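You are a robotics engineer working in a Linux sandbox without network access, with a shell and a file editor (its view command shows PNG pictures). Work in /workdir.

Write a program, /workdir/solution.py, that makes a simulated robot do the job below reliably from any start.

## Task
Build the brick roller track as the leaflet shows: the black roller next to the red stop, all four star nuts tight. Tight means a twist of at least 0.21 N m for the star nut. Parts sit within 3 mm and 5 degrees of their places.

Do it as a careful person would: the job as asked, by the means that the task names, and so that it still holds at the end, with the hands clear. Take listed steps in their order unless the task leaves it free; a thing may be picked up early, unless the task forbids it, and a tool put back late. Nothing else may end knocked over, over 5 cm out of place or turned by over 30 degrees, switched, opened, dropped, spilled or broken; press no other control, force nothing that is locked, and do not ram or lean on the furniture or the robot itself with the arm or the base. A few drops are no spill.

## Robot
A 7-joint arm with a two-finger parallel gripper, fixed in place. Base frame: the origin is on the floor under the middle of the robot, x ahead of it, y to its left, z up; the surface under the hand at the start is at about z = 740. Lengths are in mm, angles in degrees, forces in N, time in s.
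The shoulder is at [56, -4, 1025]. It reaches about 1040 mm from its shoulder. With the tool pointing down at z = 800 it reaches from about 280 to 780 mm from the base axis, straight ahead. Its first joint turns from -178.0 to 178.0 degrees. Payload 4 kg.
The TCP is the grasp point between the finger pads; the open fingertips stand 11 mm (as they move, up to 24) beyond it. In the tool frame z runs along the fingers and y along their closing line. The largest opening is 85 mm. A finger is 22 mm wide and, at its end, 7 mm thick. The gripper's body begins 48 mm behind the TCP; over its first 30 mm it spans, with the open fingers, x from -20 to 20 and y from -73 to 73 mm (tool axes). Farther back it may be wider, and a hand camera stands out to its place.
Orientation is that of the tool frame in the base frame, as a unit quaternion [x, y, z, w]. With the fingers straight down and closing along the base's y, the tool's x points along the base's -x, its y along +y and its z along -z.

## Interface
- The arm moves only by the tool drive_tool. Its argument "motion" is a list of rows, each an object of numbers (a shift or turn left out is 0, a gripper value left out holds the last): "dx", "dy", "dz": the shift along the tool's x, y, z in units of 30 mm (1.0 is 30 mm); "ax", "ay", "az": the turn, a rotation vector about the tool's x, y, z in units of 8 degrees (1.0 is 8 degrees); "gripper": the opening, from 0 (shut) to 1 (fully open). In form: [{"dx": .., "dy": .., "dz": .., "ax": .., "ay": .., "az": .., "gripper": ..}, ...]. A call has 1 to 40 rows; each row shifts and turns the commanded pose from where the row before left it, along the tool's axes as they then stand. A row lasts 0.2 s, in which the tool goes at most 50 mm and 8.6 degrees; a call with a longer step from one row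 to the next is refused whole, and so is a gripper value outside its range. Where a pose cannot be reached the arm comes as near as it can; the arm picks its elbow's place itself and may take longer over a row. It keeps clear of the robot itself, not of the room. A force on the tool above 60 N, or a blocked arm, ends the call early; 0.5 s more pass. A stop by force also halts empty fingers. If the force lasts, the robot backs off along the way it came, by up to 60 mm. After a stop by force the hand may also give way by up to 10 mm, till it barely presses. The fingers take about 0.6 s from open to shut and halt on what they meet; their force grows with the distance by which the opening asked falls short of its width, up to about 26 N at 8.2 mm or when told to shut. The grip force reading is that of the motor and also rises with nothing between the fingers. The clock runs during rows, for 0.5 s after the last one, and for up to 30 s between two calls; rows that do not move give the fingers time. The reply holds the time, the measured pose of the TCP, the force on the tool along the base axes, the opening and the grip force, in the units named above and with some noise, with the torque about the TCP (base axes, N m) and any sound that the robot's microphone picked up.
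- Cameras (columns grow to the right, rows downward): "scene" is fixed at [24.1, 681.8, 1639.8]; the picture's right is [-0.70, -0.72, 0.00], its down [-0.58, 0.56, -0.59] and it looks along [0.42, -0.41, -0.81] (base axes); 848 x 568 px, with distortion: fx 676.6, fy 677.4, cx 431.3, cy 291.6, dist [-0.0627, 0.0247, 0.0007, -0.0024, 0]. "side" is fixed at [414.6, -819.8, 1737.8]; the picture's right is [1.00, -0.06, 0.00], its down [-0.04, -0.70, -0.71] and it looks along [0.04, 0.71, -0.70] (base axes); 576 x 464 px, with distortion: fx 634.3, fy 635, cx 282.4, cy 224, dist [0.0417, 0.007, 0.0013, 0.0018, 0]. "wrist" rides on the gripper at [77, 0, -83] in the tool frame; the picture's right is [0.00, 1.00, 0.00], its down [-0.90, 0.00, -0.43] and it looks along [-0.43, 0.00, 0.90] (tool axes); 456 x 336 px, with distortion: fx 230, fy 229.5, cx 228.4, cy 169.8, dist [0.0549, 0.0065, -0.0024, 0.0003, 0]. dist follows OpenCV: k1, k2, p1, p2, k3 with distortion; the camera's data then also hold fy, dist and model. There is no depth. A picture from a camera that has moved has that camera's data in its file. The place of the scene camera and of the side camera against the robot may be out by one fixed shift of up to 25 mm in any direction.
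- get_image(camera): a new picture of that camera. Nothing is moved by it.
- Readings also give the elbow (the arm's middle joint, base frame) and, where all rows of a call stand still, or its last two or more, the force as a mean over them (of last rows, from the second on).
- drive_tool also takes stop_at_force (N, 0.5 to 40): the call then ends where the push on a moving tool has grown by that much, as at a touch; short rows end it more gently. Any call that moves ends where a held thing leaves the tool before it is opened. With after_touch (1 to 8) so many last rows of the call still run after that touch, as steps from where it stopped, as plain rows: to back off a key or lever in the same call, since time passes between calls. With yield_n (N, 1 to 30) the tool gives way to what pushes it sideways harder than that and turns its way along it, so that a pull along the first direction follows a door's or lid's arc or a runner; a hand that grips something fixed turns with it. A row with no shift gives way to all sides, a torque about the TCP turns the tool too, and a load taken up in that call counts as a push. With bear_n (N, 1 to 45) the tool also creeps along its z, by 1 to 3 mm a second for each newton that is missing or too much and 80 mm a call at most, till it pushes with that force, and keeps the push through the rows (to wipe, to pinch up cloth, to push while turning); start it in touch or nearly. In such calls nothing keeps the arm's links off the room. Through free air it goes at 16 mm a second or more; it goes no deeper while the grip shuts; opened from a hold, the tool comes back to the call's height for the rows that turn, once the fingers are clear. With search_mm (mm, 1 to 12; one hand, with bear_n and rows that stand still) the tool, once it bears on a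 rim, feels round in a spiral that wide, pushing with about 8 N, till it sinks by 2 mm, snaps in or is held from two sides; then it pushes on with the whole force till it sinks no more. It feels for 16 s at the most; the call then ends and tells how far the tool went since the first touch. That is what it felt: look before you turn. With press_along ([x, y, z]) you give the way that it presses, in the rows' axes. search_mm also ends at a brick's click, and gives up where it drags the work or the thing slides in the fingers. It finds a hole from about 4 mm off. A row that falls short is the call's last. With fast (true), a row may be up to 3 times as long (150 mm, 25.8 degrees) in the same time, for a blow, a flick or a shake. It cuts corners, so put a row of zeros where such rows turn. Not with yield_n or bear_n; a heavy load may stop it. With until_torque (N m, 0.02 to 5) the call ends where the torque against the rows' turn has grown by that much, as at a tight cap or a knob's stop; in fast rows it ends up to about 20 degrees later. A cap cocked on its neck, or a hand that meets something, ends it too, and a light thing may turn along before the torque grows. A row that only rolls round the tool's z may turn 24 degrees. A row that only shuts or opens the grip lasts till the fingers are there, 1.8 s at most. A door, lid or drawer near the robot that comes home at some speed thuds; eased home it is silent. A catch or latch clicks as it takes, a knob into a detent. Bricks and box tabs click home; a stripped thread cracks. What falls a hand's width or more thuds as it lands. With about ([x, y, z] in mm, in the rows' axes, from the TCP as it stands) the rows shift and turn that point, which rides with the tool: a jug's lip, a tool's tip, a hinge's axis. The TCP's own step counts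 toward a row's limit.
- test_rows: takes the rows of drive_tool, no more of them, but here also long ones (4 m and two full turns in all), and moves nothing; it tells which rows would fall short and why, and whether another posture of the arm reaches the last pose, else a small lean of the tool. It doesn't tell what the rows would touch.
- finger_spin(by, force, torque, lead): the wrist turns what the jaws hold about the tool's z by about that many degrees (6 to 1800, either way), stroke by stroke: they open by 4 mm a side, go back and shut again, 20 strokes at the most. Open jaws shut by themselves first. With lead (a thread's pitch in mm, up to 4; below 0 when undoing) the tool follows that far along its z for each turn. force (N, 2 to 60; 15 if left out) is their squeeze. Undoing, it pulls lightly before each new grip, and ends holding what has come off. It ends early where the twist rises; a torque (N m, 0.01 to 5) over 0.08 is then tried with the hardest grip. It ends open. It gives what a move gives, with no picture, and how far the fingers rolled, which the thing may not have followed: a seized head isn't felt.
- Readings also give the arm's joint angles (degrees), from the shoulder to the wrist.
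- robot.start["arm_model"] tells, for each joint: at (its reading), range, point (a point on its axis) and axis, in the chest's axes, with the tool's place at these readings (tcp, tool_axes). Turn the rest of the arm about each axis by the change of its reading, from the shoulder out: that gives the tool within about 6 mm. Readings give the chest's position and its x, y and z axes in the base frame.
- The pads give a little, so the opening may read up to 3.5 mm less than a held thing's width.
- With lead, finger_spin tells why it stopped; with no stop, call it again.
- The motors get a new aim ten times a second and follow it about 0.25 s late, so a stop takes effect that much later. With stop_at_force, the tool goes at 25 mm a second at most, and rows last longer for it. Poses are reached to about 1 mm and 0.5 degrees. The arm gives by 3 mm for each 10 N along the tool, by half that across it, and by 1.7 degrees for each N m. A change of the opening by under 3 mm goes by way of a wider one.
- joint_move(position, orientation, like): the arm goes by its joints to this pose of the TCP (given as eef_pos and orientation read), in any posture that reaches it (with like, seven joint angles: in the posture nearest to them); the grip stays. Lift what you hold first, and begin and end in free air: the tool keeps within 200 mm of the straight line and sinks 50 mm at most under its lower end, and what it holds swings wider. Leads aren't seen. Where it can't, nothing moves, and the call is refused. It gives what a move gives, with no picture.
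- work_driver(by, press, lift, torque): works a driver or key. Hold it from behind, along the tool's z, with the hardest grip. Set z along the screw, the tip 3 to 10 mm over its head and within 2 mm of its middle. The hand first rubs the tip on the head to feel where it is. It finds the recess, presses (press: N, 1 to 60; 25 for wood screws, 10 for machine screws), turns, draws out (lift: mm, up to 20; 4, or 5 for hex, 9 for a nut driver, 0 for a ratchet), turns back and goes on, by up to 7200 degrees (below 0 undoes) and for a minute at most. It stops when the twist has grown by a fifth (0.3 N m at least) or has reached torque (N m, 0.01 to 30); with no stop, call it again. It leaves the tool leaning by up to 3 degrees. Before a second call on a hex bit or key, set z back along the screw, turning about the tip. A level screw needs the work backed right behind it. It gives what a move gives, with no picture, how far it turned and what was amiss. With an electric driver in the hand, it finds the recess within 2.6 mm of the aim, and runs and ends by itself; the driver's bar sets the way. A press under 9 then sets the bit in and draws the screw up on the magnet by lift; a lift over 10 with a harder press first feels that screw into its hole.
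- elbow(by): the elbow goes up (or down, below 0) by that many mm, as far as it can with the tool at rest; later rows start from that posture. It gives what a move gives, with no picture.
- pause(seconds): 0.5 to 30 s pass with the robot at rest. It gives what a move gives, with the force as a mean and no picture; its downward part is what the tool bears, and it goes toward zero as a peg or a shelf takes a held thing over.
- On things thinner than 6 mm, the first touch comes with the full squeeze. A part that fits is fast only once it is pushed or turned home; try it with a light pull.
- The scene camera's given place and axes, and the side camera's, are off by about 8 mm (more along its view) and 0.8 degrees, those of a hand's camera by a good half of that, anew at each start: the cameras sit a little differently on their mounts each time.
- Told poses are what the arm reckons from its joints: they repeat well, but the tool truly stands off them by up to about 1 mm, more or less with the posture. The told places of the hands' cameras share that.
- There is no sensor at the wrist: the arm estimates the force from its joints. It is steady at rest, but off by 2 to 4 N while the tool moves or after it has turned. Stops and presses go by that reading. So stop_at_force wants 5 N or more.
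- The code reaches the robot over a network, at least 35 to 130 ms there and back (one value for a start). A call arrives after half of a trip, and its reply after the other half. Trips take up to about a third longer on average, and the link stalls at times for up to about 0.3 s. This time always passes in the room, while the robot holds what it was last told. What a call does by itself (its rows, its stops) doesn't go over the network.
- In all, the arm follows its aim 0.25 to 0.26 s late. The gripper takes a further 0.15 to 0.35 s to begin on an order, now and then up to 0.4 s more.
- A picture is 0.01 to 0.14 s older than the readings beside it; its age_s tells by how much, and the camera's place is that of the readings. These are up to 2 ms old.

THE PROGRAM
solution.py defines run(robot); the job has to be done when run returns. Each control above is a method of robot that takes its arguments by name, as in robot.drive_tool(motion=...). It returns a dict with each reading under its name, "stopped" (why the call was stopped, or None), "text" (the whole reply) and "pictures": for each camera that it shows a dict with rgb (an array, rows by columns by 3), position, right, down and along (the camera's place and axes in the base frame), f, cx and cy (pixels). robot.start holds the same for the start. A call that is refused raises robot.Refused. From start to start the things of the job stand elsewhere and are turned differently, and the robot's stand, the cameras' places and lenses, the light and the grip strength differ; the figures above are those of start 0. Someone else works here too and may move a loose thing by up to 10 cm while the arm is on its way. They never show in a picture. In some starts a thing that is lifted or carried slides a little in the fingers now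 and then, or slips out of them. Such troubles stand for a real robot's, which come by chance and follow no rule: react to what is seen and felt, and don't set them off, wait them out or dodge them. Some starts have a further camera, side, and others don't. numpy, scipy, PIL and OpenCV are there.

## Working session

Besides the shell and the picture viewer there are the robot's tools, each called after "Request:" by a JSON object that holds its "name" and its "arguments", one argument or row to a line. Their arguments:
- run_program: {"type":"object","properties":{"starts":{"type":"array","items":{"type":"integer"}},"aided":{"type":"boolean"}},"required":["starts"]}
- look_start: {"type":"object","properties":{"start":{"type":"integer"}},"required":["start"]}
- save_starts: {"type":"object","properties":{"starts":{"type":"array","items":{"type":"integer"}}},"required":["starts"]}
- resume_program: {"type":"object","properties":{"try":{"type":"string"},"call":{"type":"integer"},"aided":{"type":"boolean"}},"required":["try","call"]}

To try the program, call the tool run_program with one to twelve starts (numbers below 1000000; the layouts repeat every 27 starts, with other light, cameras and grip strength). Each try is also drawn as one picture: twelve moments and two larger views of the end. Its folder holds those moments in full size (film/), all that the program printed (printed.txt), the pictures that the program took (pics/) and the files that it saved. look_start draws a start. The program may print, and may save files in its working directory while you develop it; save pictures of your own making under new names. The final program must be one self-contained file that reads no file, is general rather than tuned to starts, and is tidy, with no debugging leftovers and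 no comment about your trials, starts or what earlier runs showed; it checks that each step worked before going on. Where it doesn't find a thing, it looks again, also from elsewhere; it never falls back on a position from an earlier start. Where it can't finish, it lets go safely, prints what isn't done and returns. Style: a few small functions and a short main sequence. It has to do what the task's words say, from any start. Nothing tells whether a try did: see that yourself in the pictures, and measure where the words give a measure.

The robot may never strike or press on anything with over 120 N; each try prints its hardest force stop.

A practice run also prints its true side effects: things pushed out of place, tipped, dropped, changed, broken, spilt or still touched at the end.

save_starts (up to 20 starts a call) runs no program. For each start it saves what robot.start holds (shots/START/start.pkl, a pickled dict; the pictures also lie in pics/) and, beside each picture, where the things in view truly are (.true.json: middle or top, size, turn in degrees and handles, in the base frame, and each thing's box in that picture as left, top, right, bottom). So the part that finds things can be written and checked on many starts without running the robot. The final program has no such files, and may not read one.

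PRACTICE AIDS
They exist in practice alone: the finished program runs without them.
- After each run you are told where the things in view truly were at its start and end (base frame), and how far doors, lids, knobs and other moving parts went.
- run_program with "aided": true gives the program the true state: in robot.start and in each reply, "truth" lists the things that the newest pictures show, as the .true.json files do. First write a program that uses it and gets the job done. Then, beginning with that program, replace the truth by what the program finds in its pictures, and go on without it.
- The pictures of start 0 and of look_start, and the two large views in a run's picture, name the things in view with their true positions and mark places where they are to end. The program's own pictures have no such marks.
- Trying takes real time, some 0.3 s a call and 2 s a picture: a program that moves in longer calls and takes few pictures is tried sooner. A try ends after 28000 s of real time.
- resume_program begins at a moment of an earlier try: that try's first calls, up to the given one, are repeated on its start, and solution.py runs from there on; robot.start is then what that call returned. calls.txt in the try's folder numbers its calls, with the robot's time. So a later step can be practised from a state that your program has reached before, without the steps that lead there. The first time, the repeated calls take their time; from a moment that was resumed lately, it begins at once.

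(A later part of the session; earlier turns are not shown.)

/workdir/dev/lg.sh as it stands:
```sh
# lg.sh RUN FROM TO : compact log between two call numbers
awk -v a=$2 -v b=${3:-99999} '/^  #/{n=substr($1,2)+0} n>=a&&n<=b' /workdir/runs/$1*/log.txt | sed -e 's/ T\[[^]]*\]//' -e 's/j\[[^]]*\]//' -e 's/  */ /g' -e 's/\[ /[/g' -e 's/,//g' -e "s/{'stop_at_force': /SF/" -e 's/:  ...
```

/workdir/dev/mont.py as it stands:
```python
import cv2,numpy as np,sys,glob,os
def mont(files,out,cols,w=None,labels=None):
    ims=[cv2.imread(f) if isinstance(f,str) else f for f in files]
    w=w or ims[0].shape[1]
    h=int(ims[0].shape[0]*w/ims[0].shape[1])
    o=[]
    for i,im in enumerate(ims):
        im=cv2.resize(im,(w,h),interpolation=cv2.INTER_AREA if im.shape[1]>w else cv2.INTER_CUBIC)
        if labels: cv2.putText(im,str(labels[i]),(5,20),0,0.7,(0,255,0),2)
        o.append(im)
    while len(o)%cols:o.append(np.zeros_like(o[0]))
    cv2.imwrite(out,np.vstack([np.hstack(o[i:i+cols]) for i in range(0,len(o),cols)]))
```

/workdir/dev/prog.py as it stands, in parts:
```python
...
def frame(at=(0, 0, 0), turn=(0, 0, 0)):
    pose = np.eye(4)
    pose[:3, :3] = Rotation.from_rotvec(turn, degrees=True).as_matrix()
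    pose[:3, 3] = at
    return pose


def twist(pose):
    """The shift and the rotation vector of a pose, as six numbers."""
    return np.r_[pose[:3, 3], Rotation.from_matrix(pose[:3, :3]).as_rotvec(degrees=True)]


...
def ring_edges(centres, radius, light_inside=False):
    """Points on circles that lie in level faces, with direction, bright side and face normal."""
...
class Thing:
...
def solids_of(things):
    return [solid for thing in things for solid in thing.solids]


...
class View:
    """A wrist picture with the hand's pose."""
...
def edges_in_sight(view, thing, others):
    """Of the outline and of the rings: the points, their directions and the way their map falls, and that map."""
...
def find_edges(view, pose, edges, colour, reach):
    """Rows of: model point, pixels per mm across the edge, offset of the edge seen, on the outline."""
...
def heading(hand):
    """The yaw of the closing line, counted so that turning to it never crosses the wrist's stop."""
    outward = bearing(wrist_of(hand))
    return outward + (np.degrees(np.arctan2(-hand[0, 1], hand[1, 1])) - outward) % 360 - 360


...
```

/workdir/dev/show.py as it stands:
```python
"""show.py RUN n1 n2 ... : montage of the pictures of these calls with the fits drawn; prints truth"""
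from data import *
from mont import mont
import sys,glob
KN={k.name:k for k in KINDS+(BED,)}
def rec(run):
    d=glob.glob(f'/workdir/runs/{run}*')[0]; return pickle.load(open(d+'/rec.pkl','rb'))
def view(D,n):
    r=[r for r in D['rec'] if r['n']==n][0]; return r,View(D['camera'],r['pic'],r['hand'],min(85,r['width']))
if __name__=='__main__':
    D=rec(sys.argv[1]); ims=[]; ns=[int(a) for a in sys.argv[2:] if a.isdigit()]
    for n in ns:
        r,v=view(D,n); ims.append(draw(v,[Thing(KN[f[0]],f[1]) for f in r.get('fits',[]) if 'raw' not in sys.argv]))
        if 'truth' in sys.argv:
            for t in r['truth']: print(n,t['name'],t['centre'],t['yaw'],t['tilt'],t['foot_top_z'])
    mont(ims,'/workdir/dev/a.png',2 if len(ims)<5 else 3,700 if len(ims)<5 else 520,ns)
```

Request:
{"name": "run_program", "arguments": {
  "starts": [0],
  "aided": true
}}

```text
start 0: the program ran to its end; ended at 452 s after 355 calls; force stops 0; side effects: track spacer is still touched; picture: runs/017_start0/film.png
truly, at the start (base frame, mm): track bed middle [578.0, 250.0, 791.0], turned -90.0 degrees; slotted side plate middle [518.0, 489.0, 760.0], turned -1.0 degrees; keeper bar middle [545.0, 537.0, 745.0], turned -2.0 degrees; guide rail middle [519.0, 590.0, 747.0], turned 0.0 degrees; slotted side plate middle [494.0, 35.0, 760.0], turned -2.0 degrees; keeper bar middle [491.0, -34.0, 745.0], turned -3.0 degrees; guide rail middle [541.0, -90.0, 747.0], turned -3.0 degrees; steel roller middle [405.0, 251.0, 759.0], turned -90.0 degrees; steel roller middle [405.0, 199.0, 759.0], turned -90.0 degrees; steel roller middle [405.0, 147.0, 759.0], turned -90.0 degrees; steel roller middle [405.0, 354.0, 759.0], turned -90.0 degrees; brake roller middle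 [405.0, 303.0, 759.0], turned -90.0 degrees; end stop middle [438.0, 91.0, 775.0], turned -101.0 degrees; spacer middle [719.0, 633.0, 750.0], turned -98.0 degrees; spacer middle [334.0, 89.0, 750.0], turned 170.0 degrees; spacer middle [435.0, 660.0, 750.0], turned 53.0 degrees
truly, at the end (base frame, mm): track bed middle [560.0, 251.0, 791.0], turned -89.0 degrees; slotted side plate middle [623.0, 253.0, 768.0], turned -89.0 degrees; keeper bar middle [648.0, 249.0, 784.0], turned -100.0 degrees; guide rail middle [519.0, 590.0, 747.0], turned 0.0 degrees; slotted side plate middle [498.0, 251.0, 768.0], turned 91.0 degrees; keeper bar middle [499.0, 251.0, 793.0], turned 91.0 degrees; guide rail middle [541.0, -90.0, 747.0], turned -3.0 degrees; steel roller middle [561.0, 304.0, 778.0], turned -89.0 degrees; steel roller middle [563.0, 252.0, 778.0], turned -89.0 degrees; steel roller middle [562.0, 200.0, 778.0], turned -89.0 degrees; steel roller middle [559.0, 355.0, 778.0], turned -89.0 degrees; brake roller middle [564.0, 148.0, 778.0], turned 91.0 degrees; end stop middle [562.0, 110.0, 783.0], turned -89.0 degrees; spacer middle [719.0, 633.0, 750.0], turned -98.0 degrees; spacer middle [501.0, 115.0, 808.0], turned 83.0 degrees; spacer middle [435.0, 660.0, 750.0], turned 53.0 degrees
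('spacer', [-135.0, 62.0]) ^^^^^^^^^^^^^^^^^^^^^^^^^^^^^^^^^^^^^^^^^^^^^^^^
  File "/workdir/dev/harness.py", line 33, in g
    try: r=f(*a,**k)
           ~^^^^^^^^
  File "/workdir/dev/prog.py", line 947, in mount
    hold = insert(arm, bench, thing, hold, seat)
  File "/workdir/dev/harness.py", line 33, in g
    try: r=f(*a,**k)
           ~^^^^^^^^
  File "/workdir/dev/prog.py", line 901, in insert
    raise Trouble(f"the {thing.kind.name} does not go onto its seat")
prog.Trouble: the spacer does not go onto its seat

cpu 19
```

```bash
cd /workdir; grep -E "^STEP|plan|SF|stop_at_force': 15" runs/017_start0/log.txt | sed -e 's/ T\[[^]]*\]//' -e 's/j\[[^]]*\]//' -e 's/  */ /g' | cut -c1-130; grep -E "fit bed" runs/017_start0/log.txt | sed -e 's/  */ /g' -e 's/.*q0/q0/' -e 's/ d \[[^]]*\] at//' | paste - - - 
```

```text
STEP 31 side plate [ 0. -62. 24.]
 plan 0.1s side plate [493.7 36.31 760. ] cost -45 tilt 20/20 swing 0 head -182/-90 hold [-25.69 0. 14.36]
 #47 7 t79 [515.4, 270.2, 790.8] F[-3.1, -4.5, 7.4] w16.0 {'stop_at_force': 15} 
STEP 54 side plate [ 0. 62. 24.]
 plan 0.0s side plate [518.01 489.63 760. ] cost -72 tilt 35/35 swing 0 head -181/-269 hold [-6.02 -0. 22.57]
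 #68 7 t104 [620.7, 260.1, 882.6] F[1.3, -2.0, -6.1] w16.0 {'stop_at_force': 15} stopped in row 2: the force on the tool changed b
 #74 7 t108 [621.1, 258.7, 874.1] F[-2.0, -1.8, -1.5] w16.0 {'stop_at_force': 15} stopped in row 2: the force on the tool changed 
 #87 7 t125 [621.9, 261.6, 798.3] F[-0.2, -3.0, -2.7] w16.0 {'stop_at_force': 15} 
 #96 7 t140 [621.2, 261.4, 791.5] F[2.7, -3.0, 7.4] w16.0 {'stop_at_force': 15} 
STEP 101 end stop [142. 0. 39.]
 plan 0.0s end stop [438.02 91.67 775. ] cost -72 tilt 10/10 swing 0 head -191/-179 hold [-3.95 0. 36.38]
 #115 3 t160 [559.8, 109.7, 819.6] F[-0.3, -3.4, 4.7] w16.0 {'stop_at_force': 15} 
STEP 120 roller [104. 0. 34.]
 plan 0.5s roller [404.31 303.55 759. ] cost -60 tilt 10/9 swing 0 head -181/1 hold [-1.35 -0. 20.76]
 #135 2 t184 [563.4, 155.7, 797.5] F[-1.7, -5.3, 8.0] w31.6 {'stop_at_force': 15} 
STEP 140 roller [52. 0. 34.]
 plan 0.0s roller [404.17 148.17 759. ] cost -72 tilt 10/10 swing 0 head -180/-179 hold [-0.65 -0. 16.82]
 #155 2 t209 [560.1, 199.8, 794.3] F[-0.3, -1.0, 9.5] w31.2 {'stop_at_force': 15} 
STEP 160 roller [ 0. 0. 34.]
 plan 0.1s roller [404.65 199.79 759. ] cost -68 tilt 10/10 swing 0 head 0/1 hold [ 7.23 0. 18.21]
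 #178 2 t236 [572.8, 252.3, 794.5] F[-9.2, -3.0, 7.5] w31.2 {'stop_at_force': 15} 
STEP 183 roller [-52. 0. 34.]
 plan 0.0s roller [404.84 251.25 759. ] cost -72 tilt 10/10 swing 0 head -180/-179 hold [-0.65 -0. 16.82]
 #199 2 t261 [558.4, 303.8, 795.1] F[-1.3, 0.0, 6.5] w31.2 {'stop_at_force': 15} 
STEP 204 roller [-104. 0. 34.]
 plan 0.0s roller [404.42 353.92 759. ] cost -72 tilt 10/10 swing 0 head -180/-179 hold [-0.65 -0. 16.82]
 #220 2 t282 [556.1, 355.1, 794.8] F[-3.7, -0.6, 3.7] w31.6 {'stop_at_force': 15} 
STEP 225 keeper bar [ 0. -62. 49.]
 plan 0.0s keeper bar [491.48 -32.54 745. ] cost -7 tilt 30/30 swing 0 head -183/-89 hold [-26.36 0. 11.63]
 #241 5 t307 [498.1, 267.0, 816.6] F[-0.4, -2.5, 7.8] w16.0 {'stop_at_force': 15} 
STEP 246 keeper bar [ 0. 62. 49.]
 plan 0.0s keeper bar [543.96 537.8 745. ] cost -20 tilt 35/35 swing 0 head -182/-269 hold [-0.04 0. 27.97]
 #260 5 t328 [624.4, 266.4, 855.0] F[2.6, -1.3, 1.4] w16.0 {'stop_at_force': 15} stopped in row 3: the force on the tool changed b
 #272 5 t341 [624.5, 265.7, 861.8] F[-1.4, 1.4, 3.6] w0.0 {'stop_at_force': 15} stopped in row 3: the force on the tool changed by
 #279 5 t347 [624.5, 266.4, 862.2] F[-0.6, -1.4, 0.6] w0.0 {'stop_at_force': 15} stopped in row 3: the force on the tool changed b
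 #289 5 t358 [623.0, 266.6, 817.0] F[-1.7, -1.4, 6.8] w0.0 {'stop_at_force': 15} 
STEP 294 spacer [135. -62. 64.]
 plan 0.0s spacer [333.82 89.22 750. ] cost -54 tilt 10/10 swing 0 head -300/-30 hold [-0.65 -0. 17.62]
 #311 4 t388 [503.4, 114.0, 825.4] F[-8.8, -3.4, 8.5] w16.8 {'stop_at_force': 15} 
STEP 316 spacer [-135. 62. 64.]
 plan 0.0s spacer [ 572.4 -248.46 750. ] cost -54 tilt 10/10 swing 0 head -360/-89 hold [-0.65 0. 17.62]
 #332 4 t422 [620.8, 385.9, 821.8] F[-1.1, 1.2, -0.3] w16.8 {'stop_at_force': 15} 
 #339 4 t430 [620.6, 386.7, 821.8] F[-1.1, 2.0, 2.9] w16.8 {'stop_at_force': 15} 
 #345 4 t437 [620.5, 386.0, 820.9] F[0.1, 2.4, 0.2] w16.8 {'stop_at_force': 15} 
 #349 4 t443 [620.6, 386.1, 820.6] F[-0.1, 1.4, 1.7] w16.8 {'stop_at_force': 15} 
 #353 4 t449 [620.4, 386.1, 820.7] F[0.6, -0.6, -0.1] w16.8 {'stop_at_force': 15} 
q0.93 [577.6 250.5 744. ] -89.9 err [-0.4 0.5 0. ]	q0.97 [577.9 250.4 744. ] -90.1 err [-0.1 0.4 0. ]	q0.97 [577.9 250. 744. ] -90.1 err [-0.1 0. 0. ]
q0.98 [560.1 251. 744. ] -89.0 err [0.1 0. 0. ]	q0.72 [558.1 251.6 744. ] -88.6 err [-1.9 0.6 0. ]	q0.75 [557.8 251.8 744. ] -88.5 err [-2.2 0.8 0. ]
q0.73 [558.2 251.7 744. ] -88.7 err [-1.8 0.7 0. ]	q0.69 [558.2 251.5 744. ] -88.6 err [-1.8 0.5 0. ]	q0.73 [558.2 251.8 744. ] -88.8 err [-1.8 0.8 0. ]
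q0.73 [557.9 251.5 744. ] -88.7 err [-2.1 0.5 -1. ]	q0.78 [558. 251.8 744. ] -88.5 err [-2. 0.8 0. ]	q0.75 [558. 251.4 744. ] -88.6 err [-2. 0.4 0. ]
q0.82 [559. 251.9 744. ] -89.1 err [-1. 0.9 0. ]	q0.76 [559. 250.9 744. ] -89.0 err [-1. -0.1 0. ]	q0.74 [559. 250.8 744. ] -89.0 err [-1. -0.2 0. ]
q0.70 [559.2 251.7 744. ] -89.2 err [-0.8 0.7 0. ]	q0.59 [559.2 252.8 744. ] -89.3 err [-0.8 1.8 0. ]	q0.62 [559.2 253.4 744. ] -89.2 err [-0.8 2.4 0. ]
q0.58 [559.8 253. 744. ] -89.5 err [-0.2 2. 0. ]	q0.54 [559.6 251.5 744. ] -88.9 err [-0.4 0.5 0. ]	q0.52 [560.1 251. 744. ] -89.1 err [ 0.1 -0. 0. ]
q0.64 [560. 252.1 744. ] -89.2 err [-0. 1.1 0. ]	q0.41 [559.2 253.6 744. ] -89.0 err [-0.8 2.6 0. ]	q0.40 [559.1 253.6 744. ] -89.0 err [-0.9 2.6 0. ]
q0.48 [558.3 251.7 744. ] -88.9 err [-1.7 0.7 0. ]	q0.46 [560.7 250.5 744. ] -89.3 err [ 0.7 -0.5 0. ]	q0.41 [560.7 250.7 744. ] -89.1 err [ 0.7 -0.3 0. ]
q0.40 [560.5 249.7 744. ] -89.2 err [ 0.5 -1.3 0. ]	q0.39 [561.2 250.5 744. ] -89.1 err [ 1.2 -0.5 0. ]	q0.39 [560.8 250.2 744. ] -89.2 err [ 0.8 -0.8 0. ]
q0.36 [560.7 250.4 744. ] -89.2 err [ 0.7 -0.6 0. ]	q0.44 [560.6 251.8 744. ] -89.0 err [0.6 0.8 0. ]	q0.42 [561.1 251.4 744. ] -88.9 err [1.1 0.4 0. ]
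q0.47 [560.5 251.2 744. ] -88.9 err [0.5 0.2 0. ]	q0.39 [561.8 252. 744. ] -90.4 err [1.8 1. 0. ]	q0.40 [562.1 252.5 744. ] -90.6 err [2.1 1.5 0. ]
q0.39 [562.5 252.7 744. ] -90.7 err [2.5 1.7 0. ]	q0.38 [562.3 252.1 744. ] -90.6 err [2.3 1.1 0. ]	q0.41 [562.2 252.3 744. ] -90.6 err [2.2 1.3 0. ]
q0.43 [562.2 252.6 744. ] -90.6 err [2.2 1.6 0. ]	q0.39 [562.3 252.2 744. ] -90.5 err [2.3 1.2 0. ]	q0.40 [562.3 252.8 744. ] -90.6 err [2.3 1.8 0. ]
q0.36 [560.6 252.4 744. ] -90.1 err [0.6 1.4 0. ]	q0.37 [561.6 252.7 744. ] -88.8 err [1.6 1.7 0. ]	q0.34 [561.7 252.2 744. ] -88.9 err [1.7 1.2 0. ]
q0.36 [561.5 252.5 744. ] -89.1 err [1.5 1.5 0. ]	q0.53 [562.4 251.7 744. ] -88.9 err [2.4 0.7 0. ]	q0.56 [563. 251.2 744. ] -88.8 err [3. 0.2 0. ]
q0.53 [563.2 251.7 744. ] -88.9 err [3.2 0.7 0. ]	q0.56 [562.3 251.5 744. ] -89.1 err [2.3 0.5 0. ]	q0.58 [562.6 251. 744. ] -88.9 err [2.6 0. 0. ]
q0.57 [562.6 250.9 744. ] -88.8 err [ 2.6 -0.1 0. ]	q0.53 [562.5 251.5 744. ] -88.9 err [2.5 0.5 0. ]	q0.54 [562.6 250.9 744. ] -89.0 err [ 2.6 -0.1 0. ]
```

```bash
cd /workdir/dev; sh lg.sh 017 62 68;  sh lg.sh 017 254 262; grep -n "get_image" ../runs/017_start0/calls.txt | awk '{print $1}' | cut -d: -f1 | tr '\n' ' '; python3 show.py 017 64 150 235 256 304 326
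```

```text
 #62 5 t97 [509.6 487.5 821.3] F[2.8 0.6 -3.3] w16.0 
 fit plate hand q0.57 d [-0.5 0.3 -0.4 -0. 0.1 0.2] at [516.3 487.1 799.9] -1.5 err [-1.7 -0.9 -0.1]
 #64 16 t101 [622.7 258.9 893.5] F[2.2 -1.5 -7.7] w16.0 
 fit plate hand q0.57 d [0.3 0.2 0.3 0. -0.2 0. ] at [622.4 251.7 871.9] -89.0 err [-0.6 0.7 -0.1]
 fit bed q0.72 d [-2. 0.6 0. 0. 0. 0.4] at [558.1 251.6 744. ] -88.6 err [-1.9 0.6 0. ]
 #66 3 t102 [620.8 260.8 890.0] F[2.5 0.0 -6.5] w16.0 
 fit plate hand q0.66 d [-0. 0.2 0. 0. -0. -0. ] at [620.2 253.5 868.4] -88.5 err [-0.8 0.5 0.4]
 fit bed q0.75 d [-0.3 0.2 0. 0. 0. 0.1] at [557.8 251.8 744. ] -88.5 err [-2.2 0.8 0. ]
 #68 7 t104 [620.7 260.1 882.6] F[1.3 -2.0 -6.1] w16.0 SF15} stopped in row 2
 fit plate hand q0.62 d [0. 0.1 -0. 0. -0. -0. ] at [620. 252.8 861.1] -88.5 err [-1. 0.8 0.1]
 #254 5 t321 [528.2 537.1 807.8] F[2.5 1.0 -2.6] w16.0 
 fit bar hand q0.85 d [0.1 0.3 -0.2 -0.1 0.5 0.2] at [543.8 536.3 784.7] 178.5 err [-0.2 -0.7 -0.3]
 #256 16 t325 [622.6 268.4 881.3] F[0.0 2.1 -2.0] w16.0 
 fit bar hand q0.66 d [0.1 -0.1 -0.2 -0. 0.3 0. ] at [622.6 252.9 858.3] 91.1 err [-0.4 -0.1 0.3]
 fit bed q0.39 d [1.2 0.7 0. 0. 0. -1.5] at [561.8 252. 744. ] -90.4 err [1.8 1. 0. ]
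 #258 3 t326 [624.4 266.9 875.9] F[-0.4 1.0 -2.9] w16.0 
 fit bar hand q0.66 d [0.1 -0.1 -0.2 -0. 0.3 0. ] at [624. 251.5 853.1] 89.5 err [-0. 0.5 0.1]
 fit bed q0.40 d [0.3 0.5 0. 0. 0. -0.2] at [562.1 252.5 744. ] -90.6 err [2.1 1.5 0. ]
 #260 5 t328 [624.4 266.4 855.0] F[2.6 -1.3 1.4] w16.0 SF15} stopped in row 3
 fit bar hand q0.45 d [-0. -0.1 0. 0.1 -0. -0.2] at [624.2 250.9 832.2] 89.8 err [0.2 -0.1 2.2]
 #262 2 t330 [624.4 265.1 865.1] F[-0.5 -3.2 -8.1] w16.0 SF12} stopped in row 2
 fit bar hand q0.36 d [-0. -0. 0. 0. 0. -0.1] at [624.1 249.7 842.2] 89.7 err [0.1 -0.3 2.2]
 fit bed q0.39 d [0.4 0.2 0. 0. 0. -0.1] at [562.5 252.7 744. ] -90.7 err [2.5 1.7 0. ]
5 7 9 11 13 15 17 19 21 23 25 27 29 31 33 35 37 40 42 46 48 54 56 58 60 63 65 67 69 71 73 75 77 82 88 90 95 97 101 103 105 107 110 112 114 116 120 122 124 126 129 131 133 136 140 142 144 146 149 151 153 156 160 162 164 166 169 171 173 179 183 185 187 189 192 194 196 200 204 206 208 210 213 215 219 221 225 227 229 231 234 236 239 242 246 248 250 252 255 257 259 261 263 268 273 275 277 280 282 287 290 294 296 298 300 303 305 308 312 316 319 321 323 326 328 331 333 335 338 340 342 344 346 348 350 352 354 Traceback (most recent call last):
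  File "/workdir/dev/show.py", line 13, in <module>
    r,v=view(D,n); ims.append(draw(v,[Thing(KN[f[0]],f[1]) for f in r.get('fits',[]) if 'raw' not in sys.argv]))
        ~~~~^^^^^
  File "/workdir/dev/show.py", line 9, in view
    r=[r for r in D['rec'] if r['n']==n][0]; return r,View(D['camera'],r['pic'],r['hand'],min(85,r['width']))
      ~~~~~~~~~~~~~~~~~~~~~~~~~~~~~~~~~~^^^
IndexError: list index out of range
```

```bash
cd /workdir/dev; sed -i "s/r=\[r for r in D\['rec'\] if r\['n'\]==n\]\[0\]/r=[r for r in D['rec'] if r['n']>=n][0]/" show.py; python3 show.py 017 65 151 236 257 305 328
```

```text
(no output)
```

View /workdir/dev/a.png

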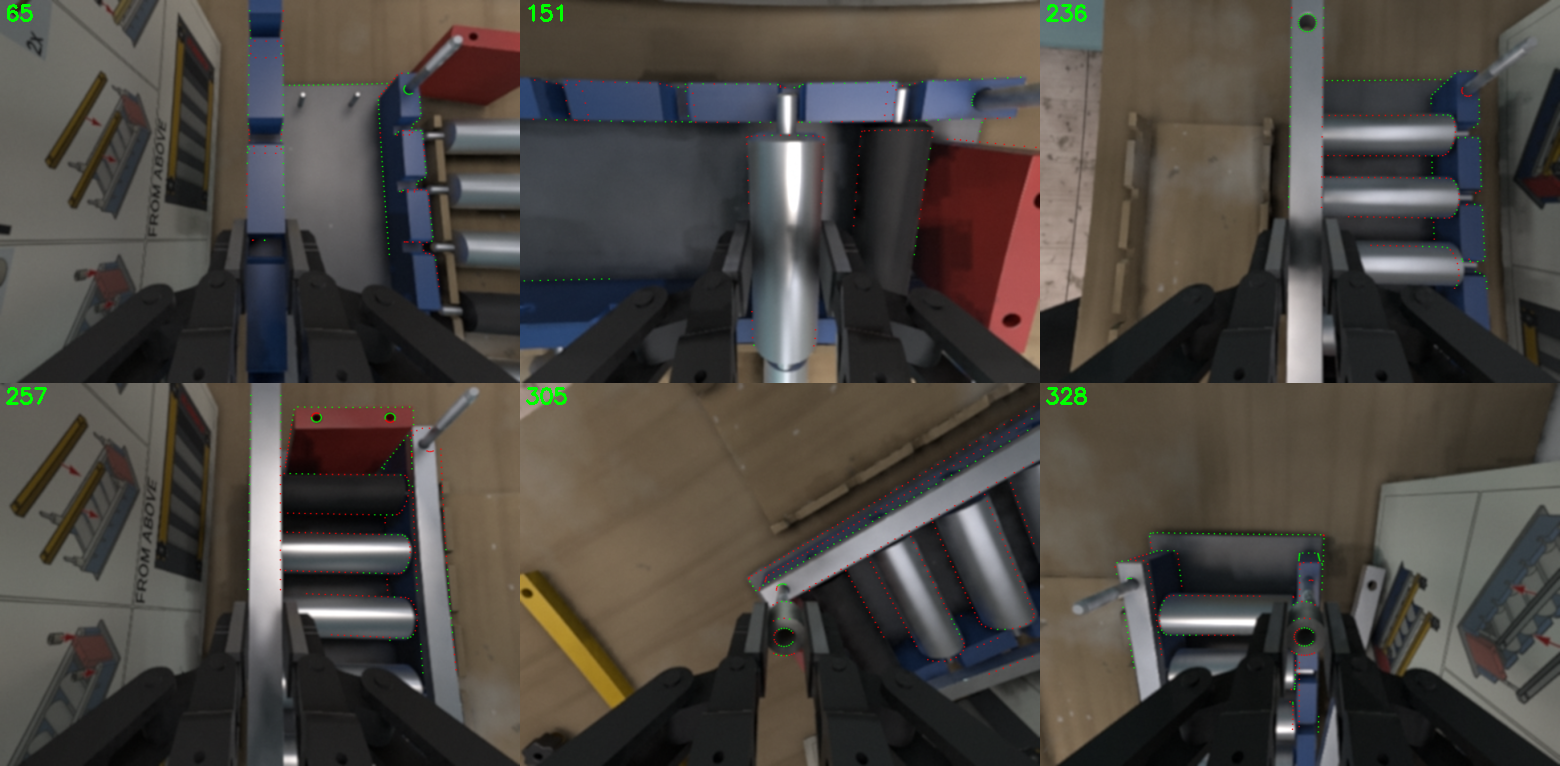

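```bash
cd /workdir/dev; cat > t15.py <<'E'
from show import *
D=rec(sys.argv[1]); cam=D['camera']
import copy
B2=copy.copy(BED); B2.rings=ring_edges([(x,y,STUD_TOP) for x,y in STUDS],3.3,True)
B3=copy.copy(B2); B3.outline=BED.outline[:0]
for r in D['rec']:
    F=r.get('fits',[])
    i=[k for k,f in enumerate(F) if f[0]=='track bed']
    if not i or r['n']<60: continue
    v=View(cam,r['pic'],r['hand'],min(85,r['width']))
    others=solids_of(Thing(KN[f[0]],f[1]) for f in F if f[0]!='track bed')
    true=frame((560,251,744),(0,0,-89.0))
    o=[]
    for K in (BED,B3):
        t=Thing(K,true.copy()); q=fit([v],[t],NUDGED,(3,2,2),others)
        n=sum(len(find_edges(v,t.pose,g,c,2)) for g,c in edges_in_sight(v,t,others) if g.size)
        o.append('%3d q%.2f %s'%(n,q,twist(inv(true)@t.pose)[[1,0,5]].round(1)))
    print(r['n'],r['step'][0][-5:],'%.0f'%heading(r['hand']),*o,sep=' | ')
E
python3 t15.py 017 | awk 'NR%2==1'
```

```text
65 | plate | -269 |  21 q1.00 [ 0.  -0.3 -0.1] |  24 q0.67 [ 0.5 -0.7  0. ]
71 | plate | -268 |  21 q1.00 [ 0.  -0.1 -0.2] |  24 q0.67 [ 0.2 -0.9 -0.1]
77 | plate | -268 |  21 q1.00 [ 0.  -0.3 -0.1] |  24 q0.58 [-0.4  0.5 -0.1]
90 | plate | -270 |  20 q1.00 [ 0.  -0.1 -0.2] |  24 q0.71 [ 0.5 -0.6  0.1]
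101 | plate | -269 |  75 q1.00 [ 0.5 -0.1 -0. ] |  48 q0.56 [ 0.7 -0.2 -0.2]
114 |  stop | -179 |  56 q1.00 [ 1.3  0.7 -0.2] |  24 q0.38 [ 0.   0.8 -0.1]
131 | oller | 1 |   2 q0.00 [-0.  0.  0.] |  24 q0.38 [-0.5 -0.6 -0.2]
140 | oller | 1 |  36 q1.00 [-0.6 -0.8 -0.1] |  24 q0.46 [ 0.3 -1.1 -0. ]
153 | oller | -179 |   2 q0.00 [-0.  0.  0.] |   0 q0.00 [-0.  0.  0.]
171 | oller | 1 |   5 q0.00 [-0.  0.  0.] |   0 q0.00 [-0.  0.  0.]
183 | oller | 1 |  25 q0.92 [0.  0.4 0.1] |   0 q0.00 [-0.  0.  0.]
196 | oller | -179 |  21 q1.00 [-0.   0.4 -0.1] |   0 q0.00 [-0.  0.  0.]
215 | oller | -179 |  17 q1.00 [-0.   0.5 -0.2] |  24 q0.33 [ 0.   0.7 -0.1]
225 | oller | -179 |  21 q0.95 [ 0.2  0.5 -0.2] |  24 q0.54 [ 0.7  0.5 -0.3]
239 | r bar | -89 |  22 q1.00 [-0.   0.1 -0.1] |  24 q0.00 [-0.  0.  0.]
257 | r bar | -269 |   1 q0.00 [-0.  0.  0.] |  16 q0.62 [-0.3  0.9  0. ]
263 | r bar | -270 |   1 q0.00 [-0.  0.  0.] |   0 q0.00 [-0.  0.  0.]
275 | r bar | -271 |   1 q0.00 [-0.  0.  0.] |   0 q0.00 [-0.  0.  0.]
282 | r bar | -271 |   1 q0.00 [-0.  0.  0.] |   0 q0.00 [-0.  0.  0.]
294 | r bar | -271 |  41 q0.00 [ 0.9 -0.1  0.2] |  24 q0.54 [-0.5  0.6 -0.2]
308 | pacer | -29 |  55 q1.00 [ 0.2 -0.5 -0. ] |   0 q0.00 [-0.  0.  0.]
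328 | pacer | -89 |  41 q1.00 [ 0.9 -0.1 -0.1] |  24 q0.50 [ 0.2 -0.6 -0.1]
335 | pacer | -89 |  41 q1.00 [ 1.1 -0.5 -0.2] |  21 q0.52 [ 0.1 -0.9 -0.1]
342 | pacer | -89 |  42 q0.93 [0.7 0.1 0. ] |  24 q0.46 [-0.2 -0.3  0. ]
348 | pacer | -89 |  41 q1.00 [ 0.6 -0.1 -0.1] |  24 q0.46 [-0.1 -0.7 -0.1]
```

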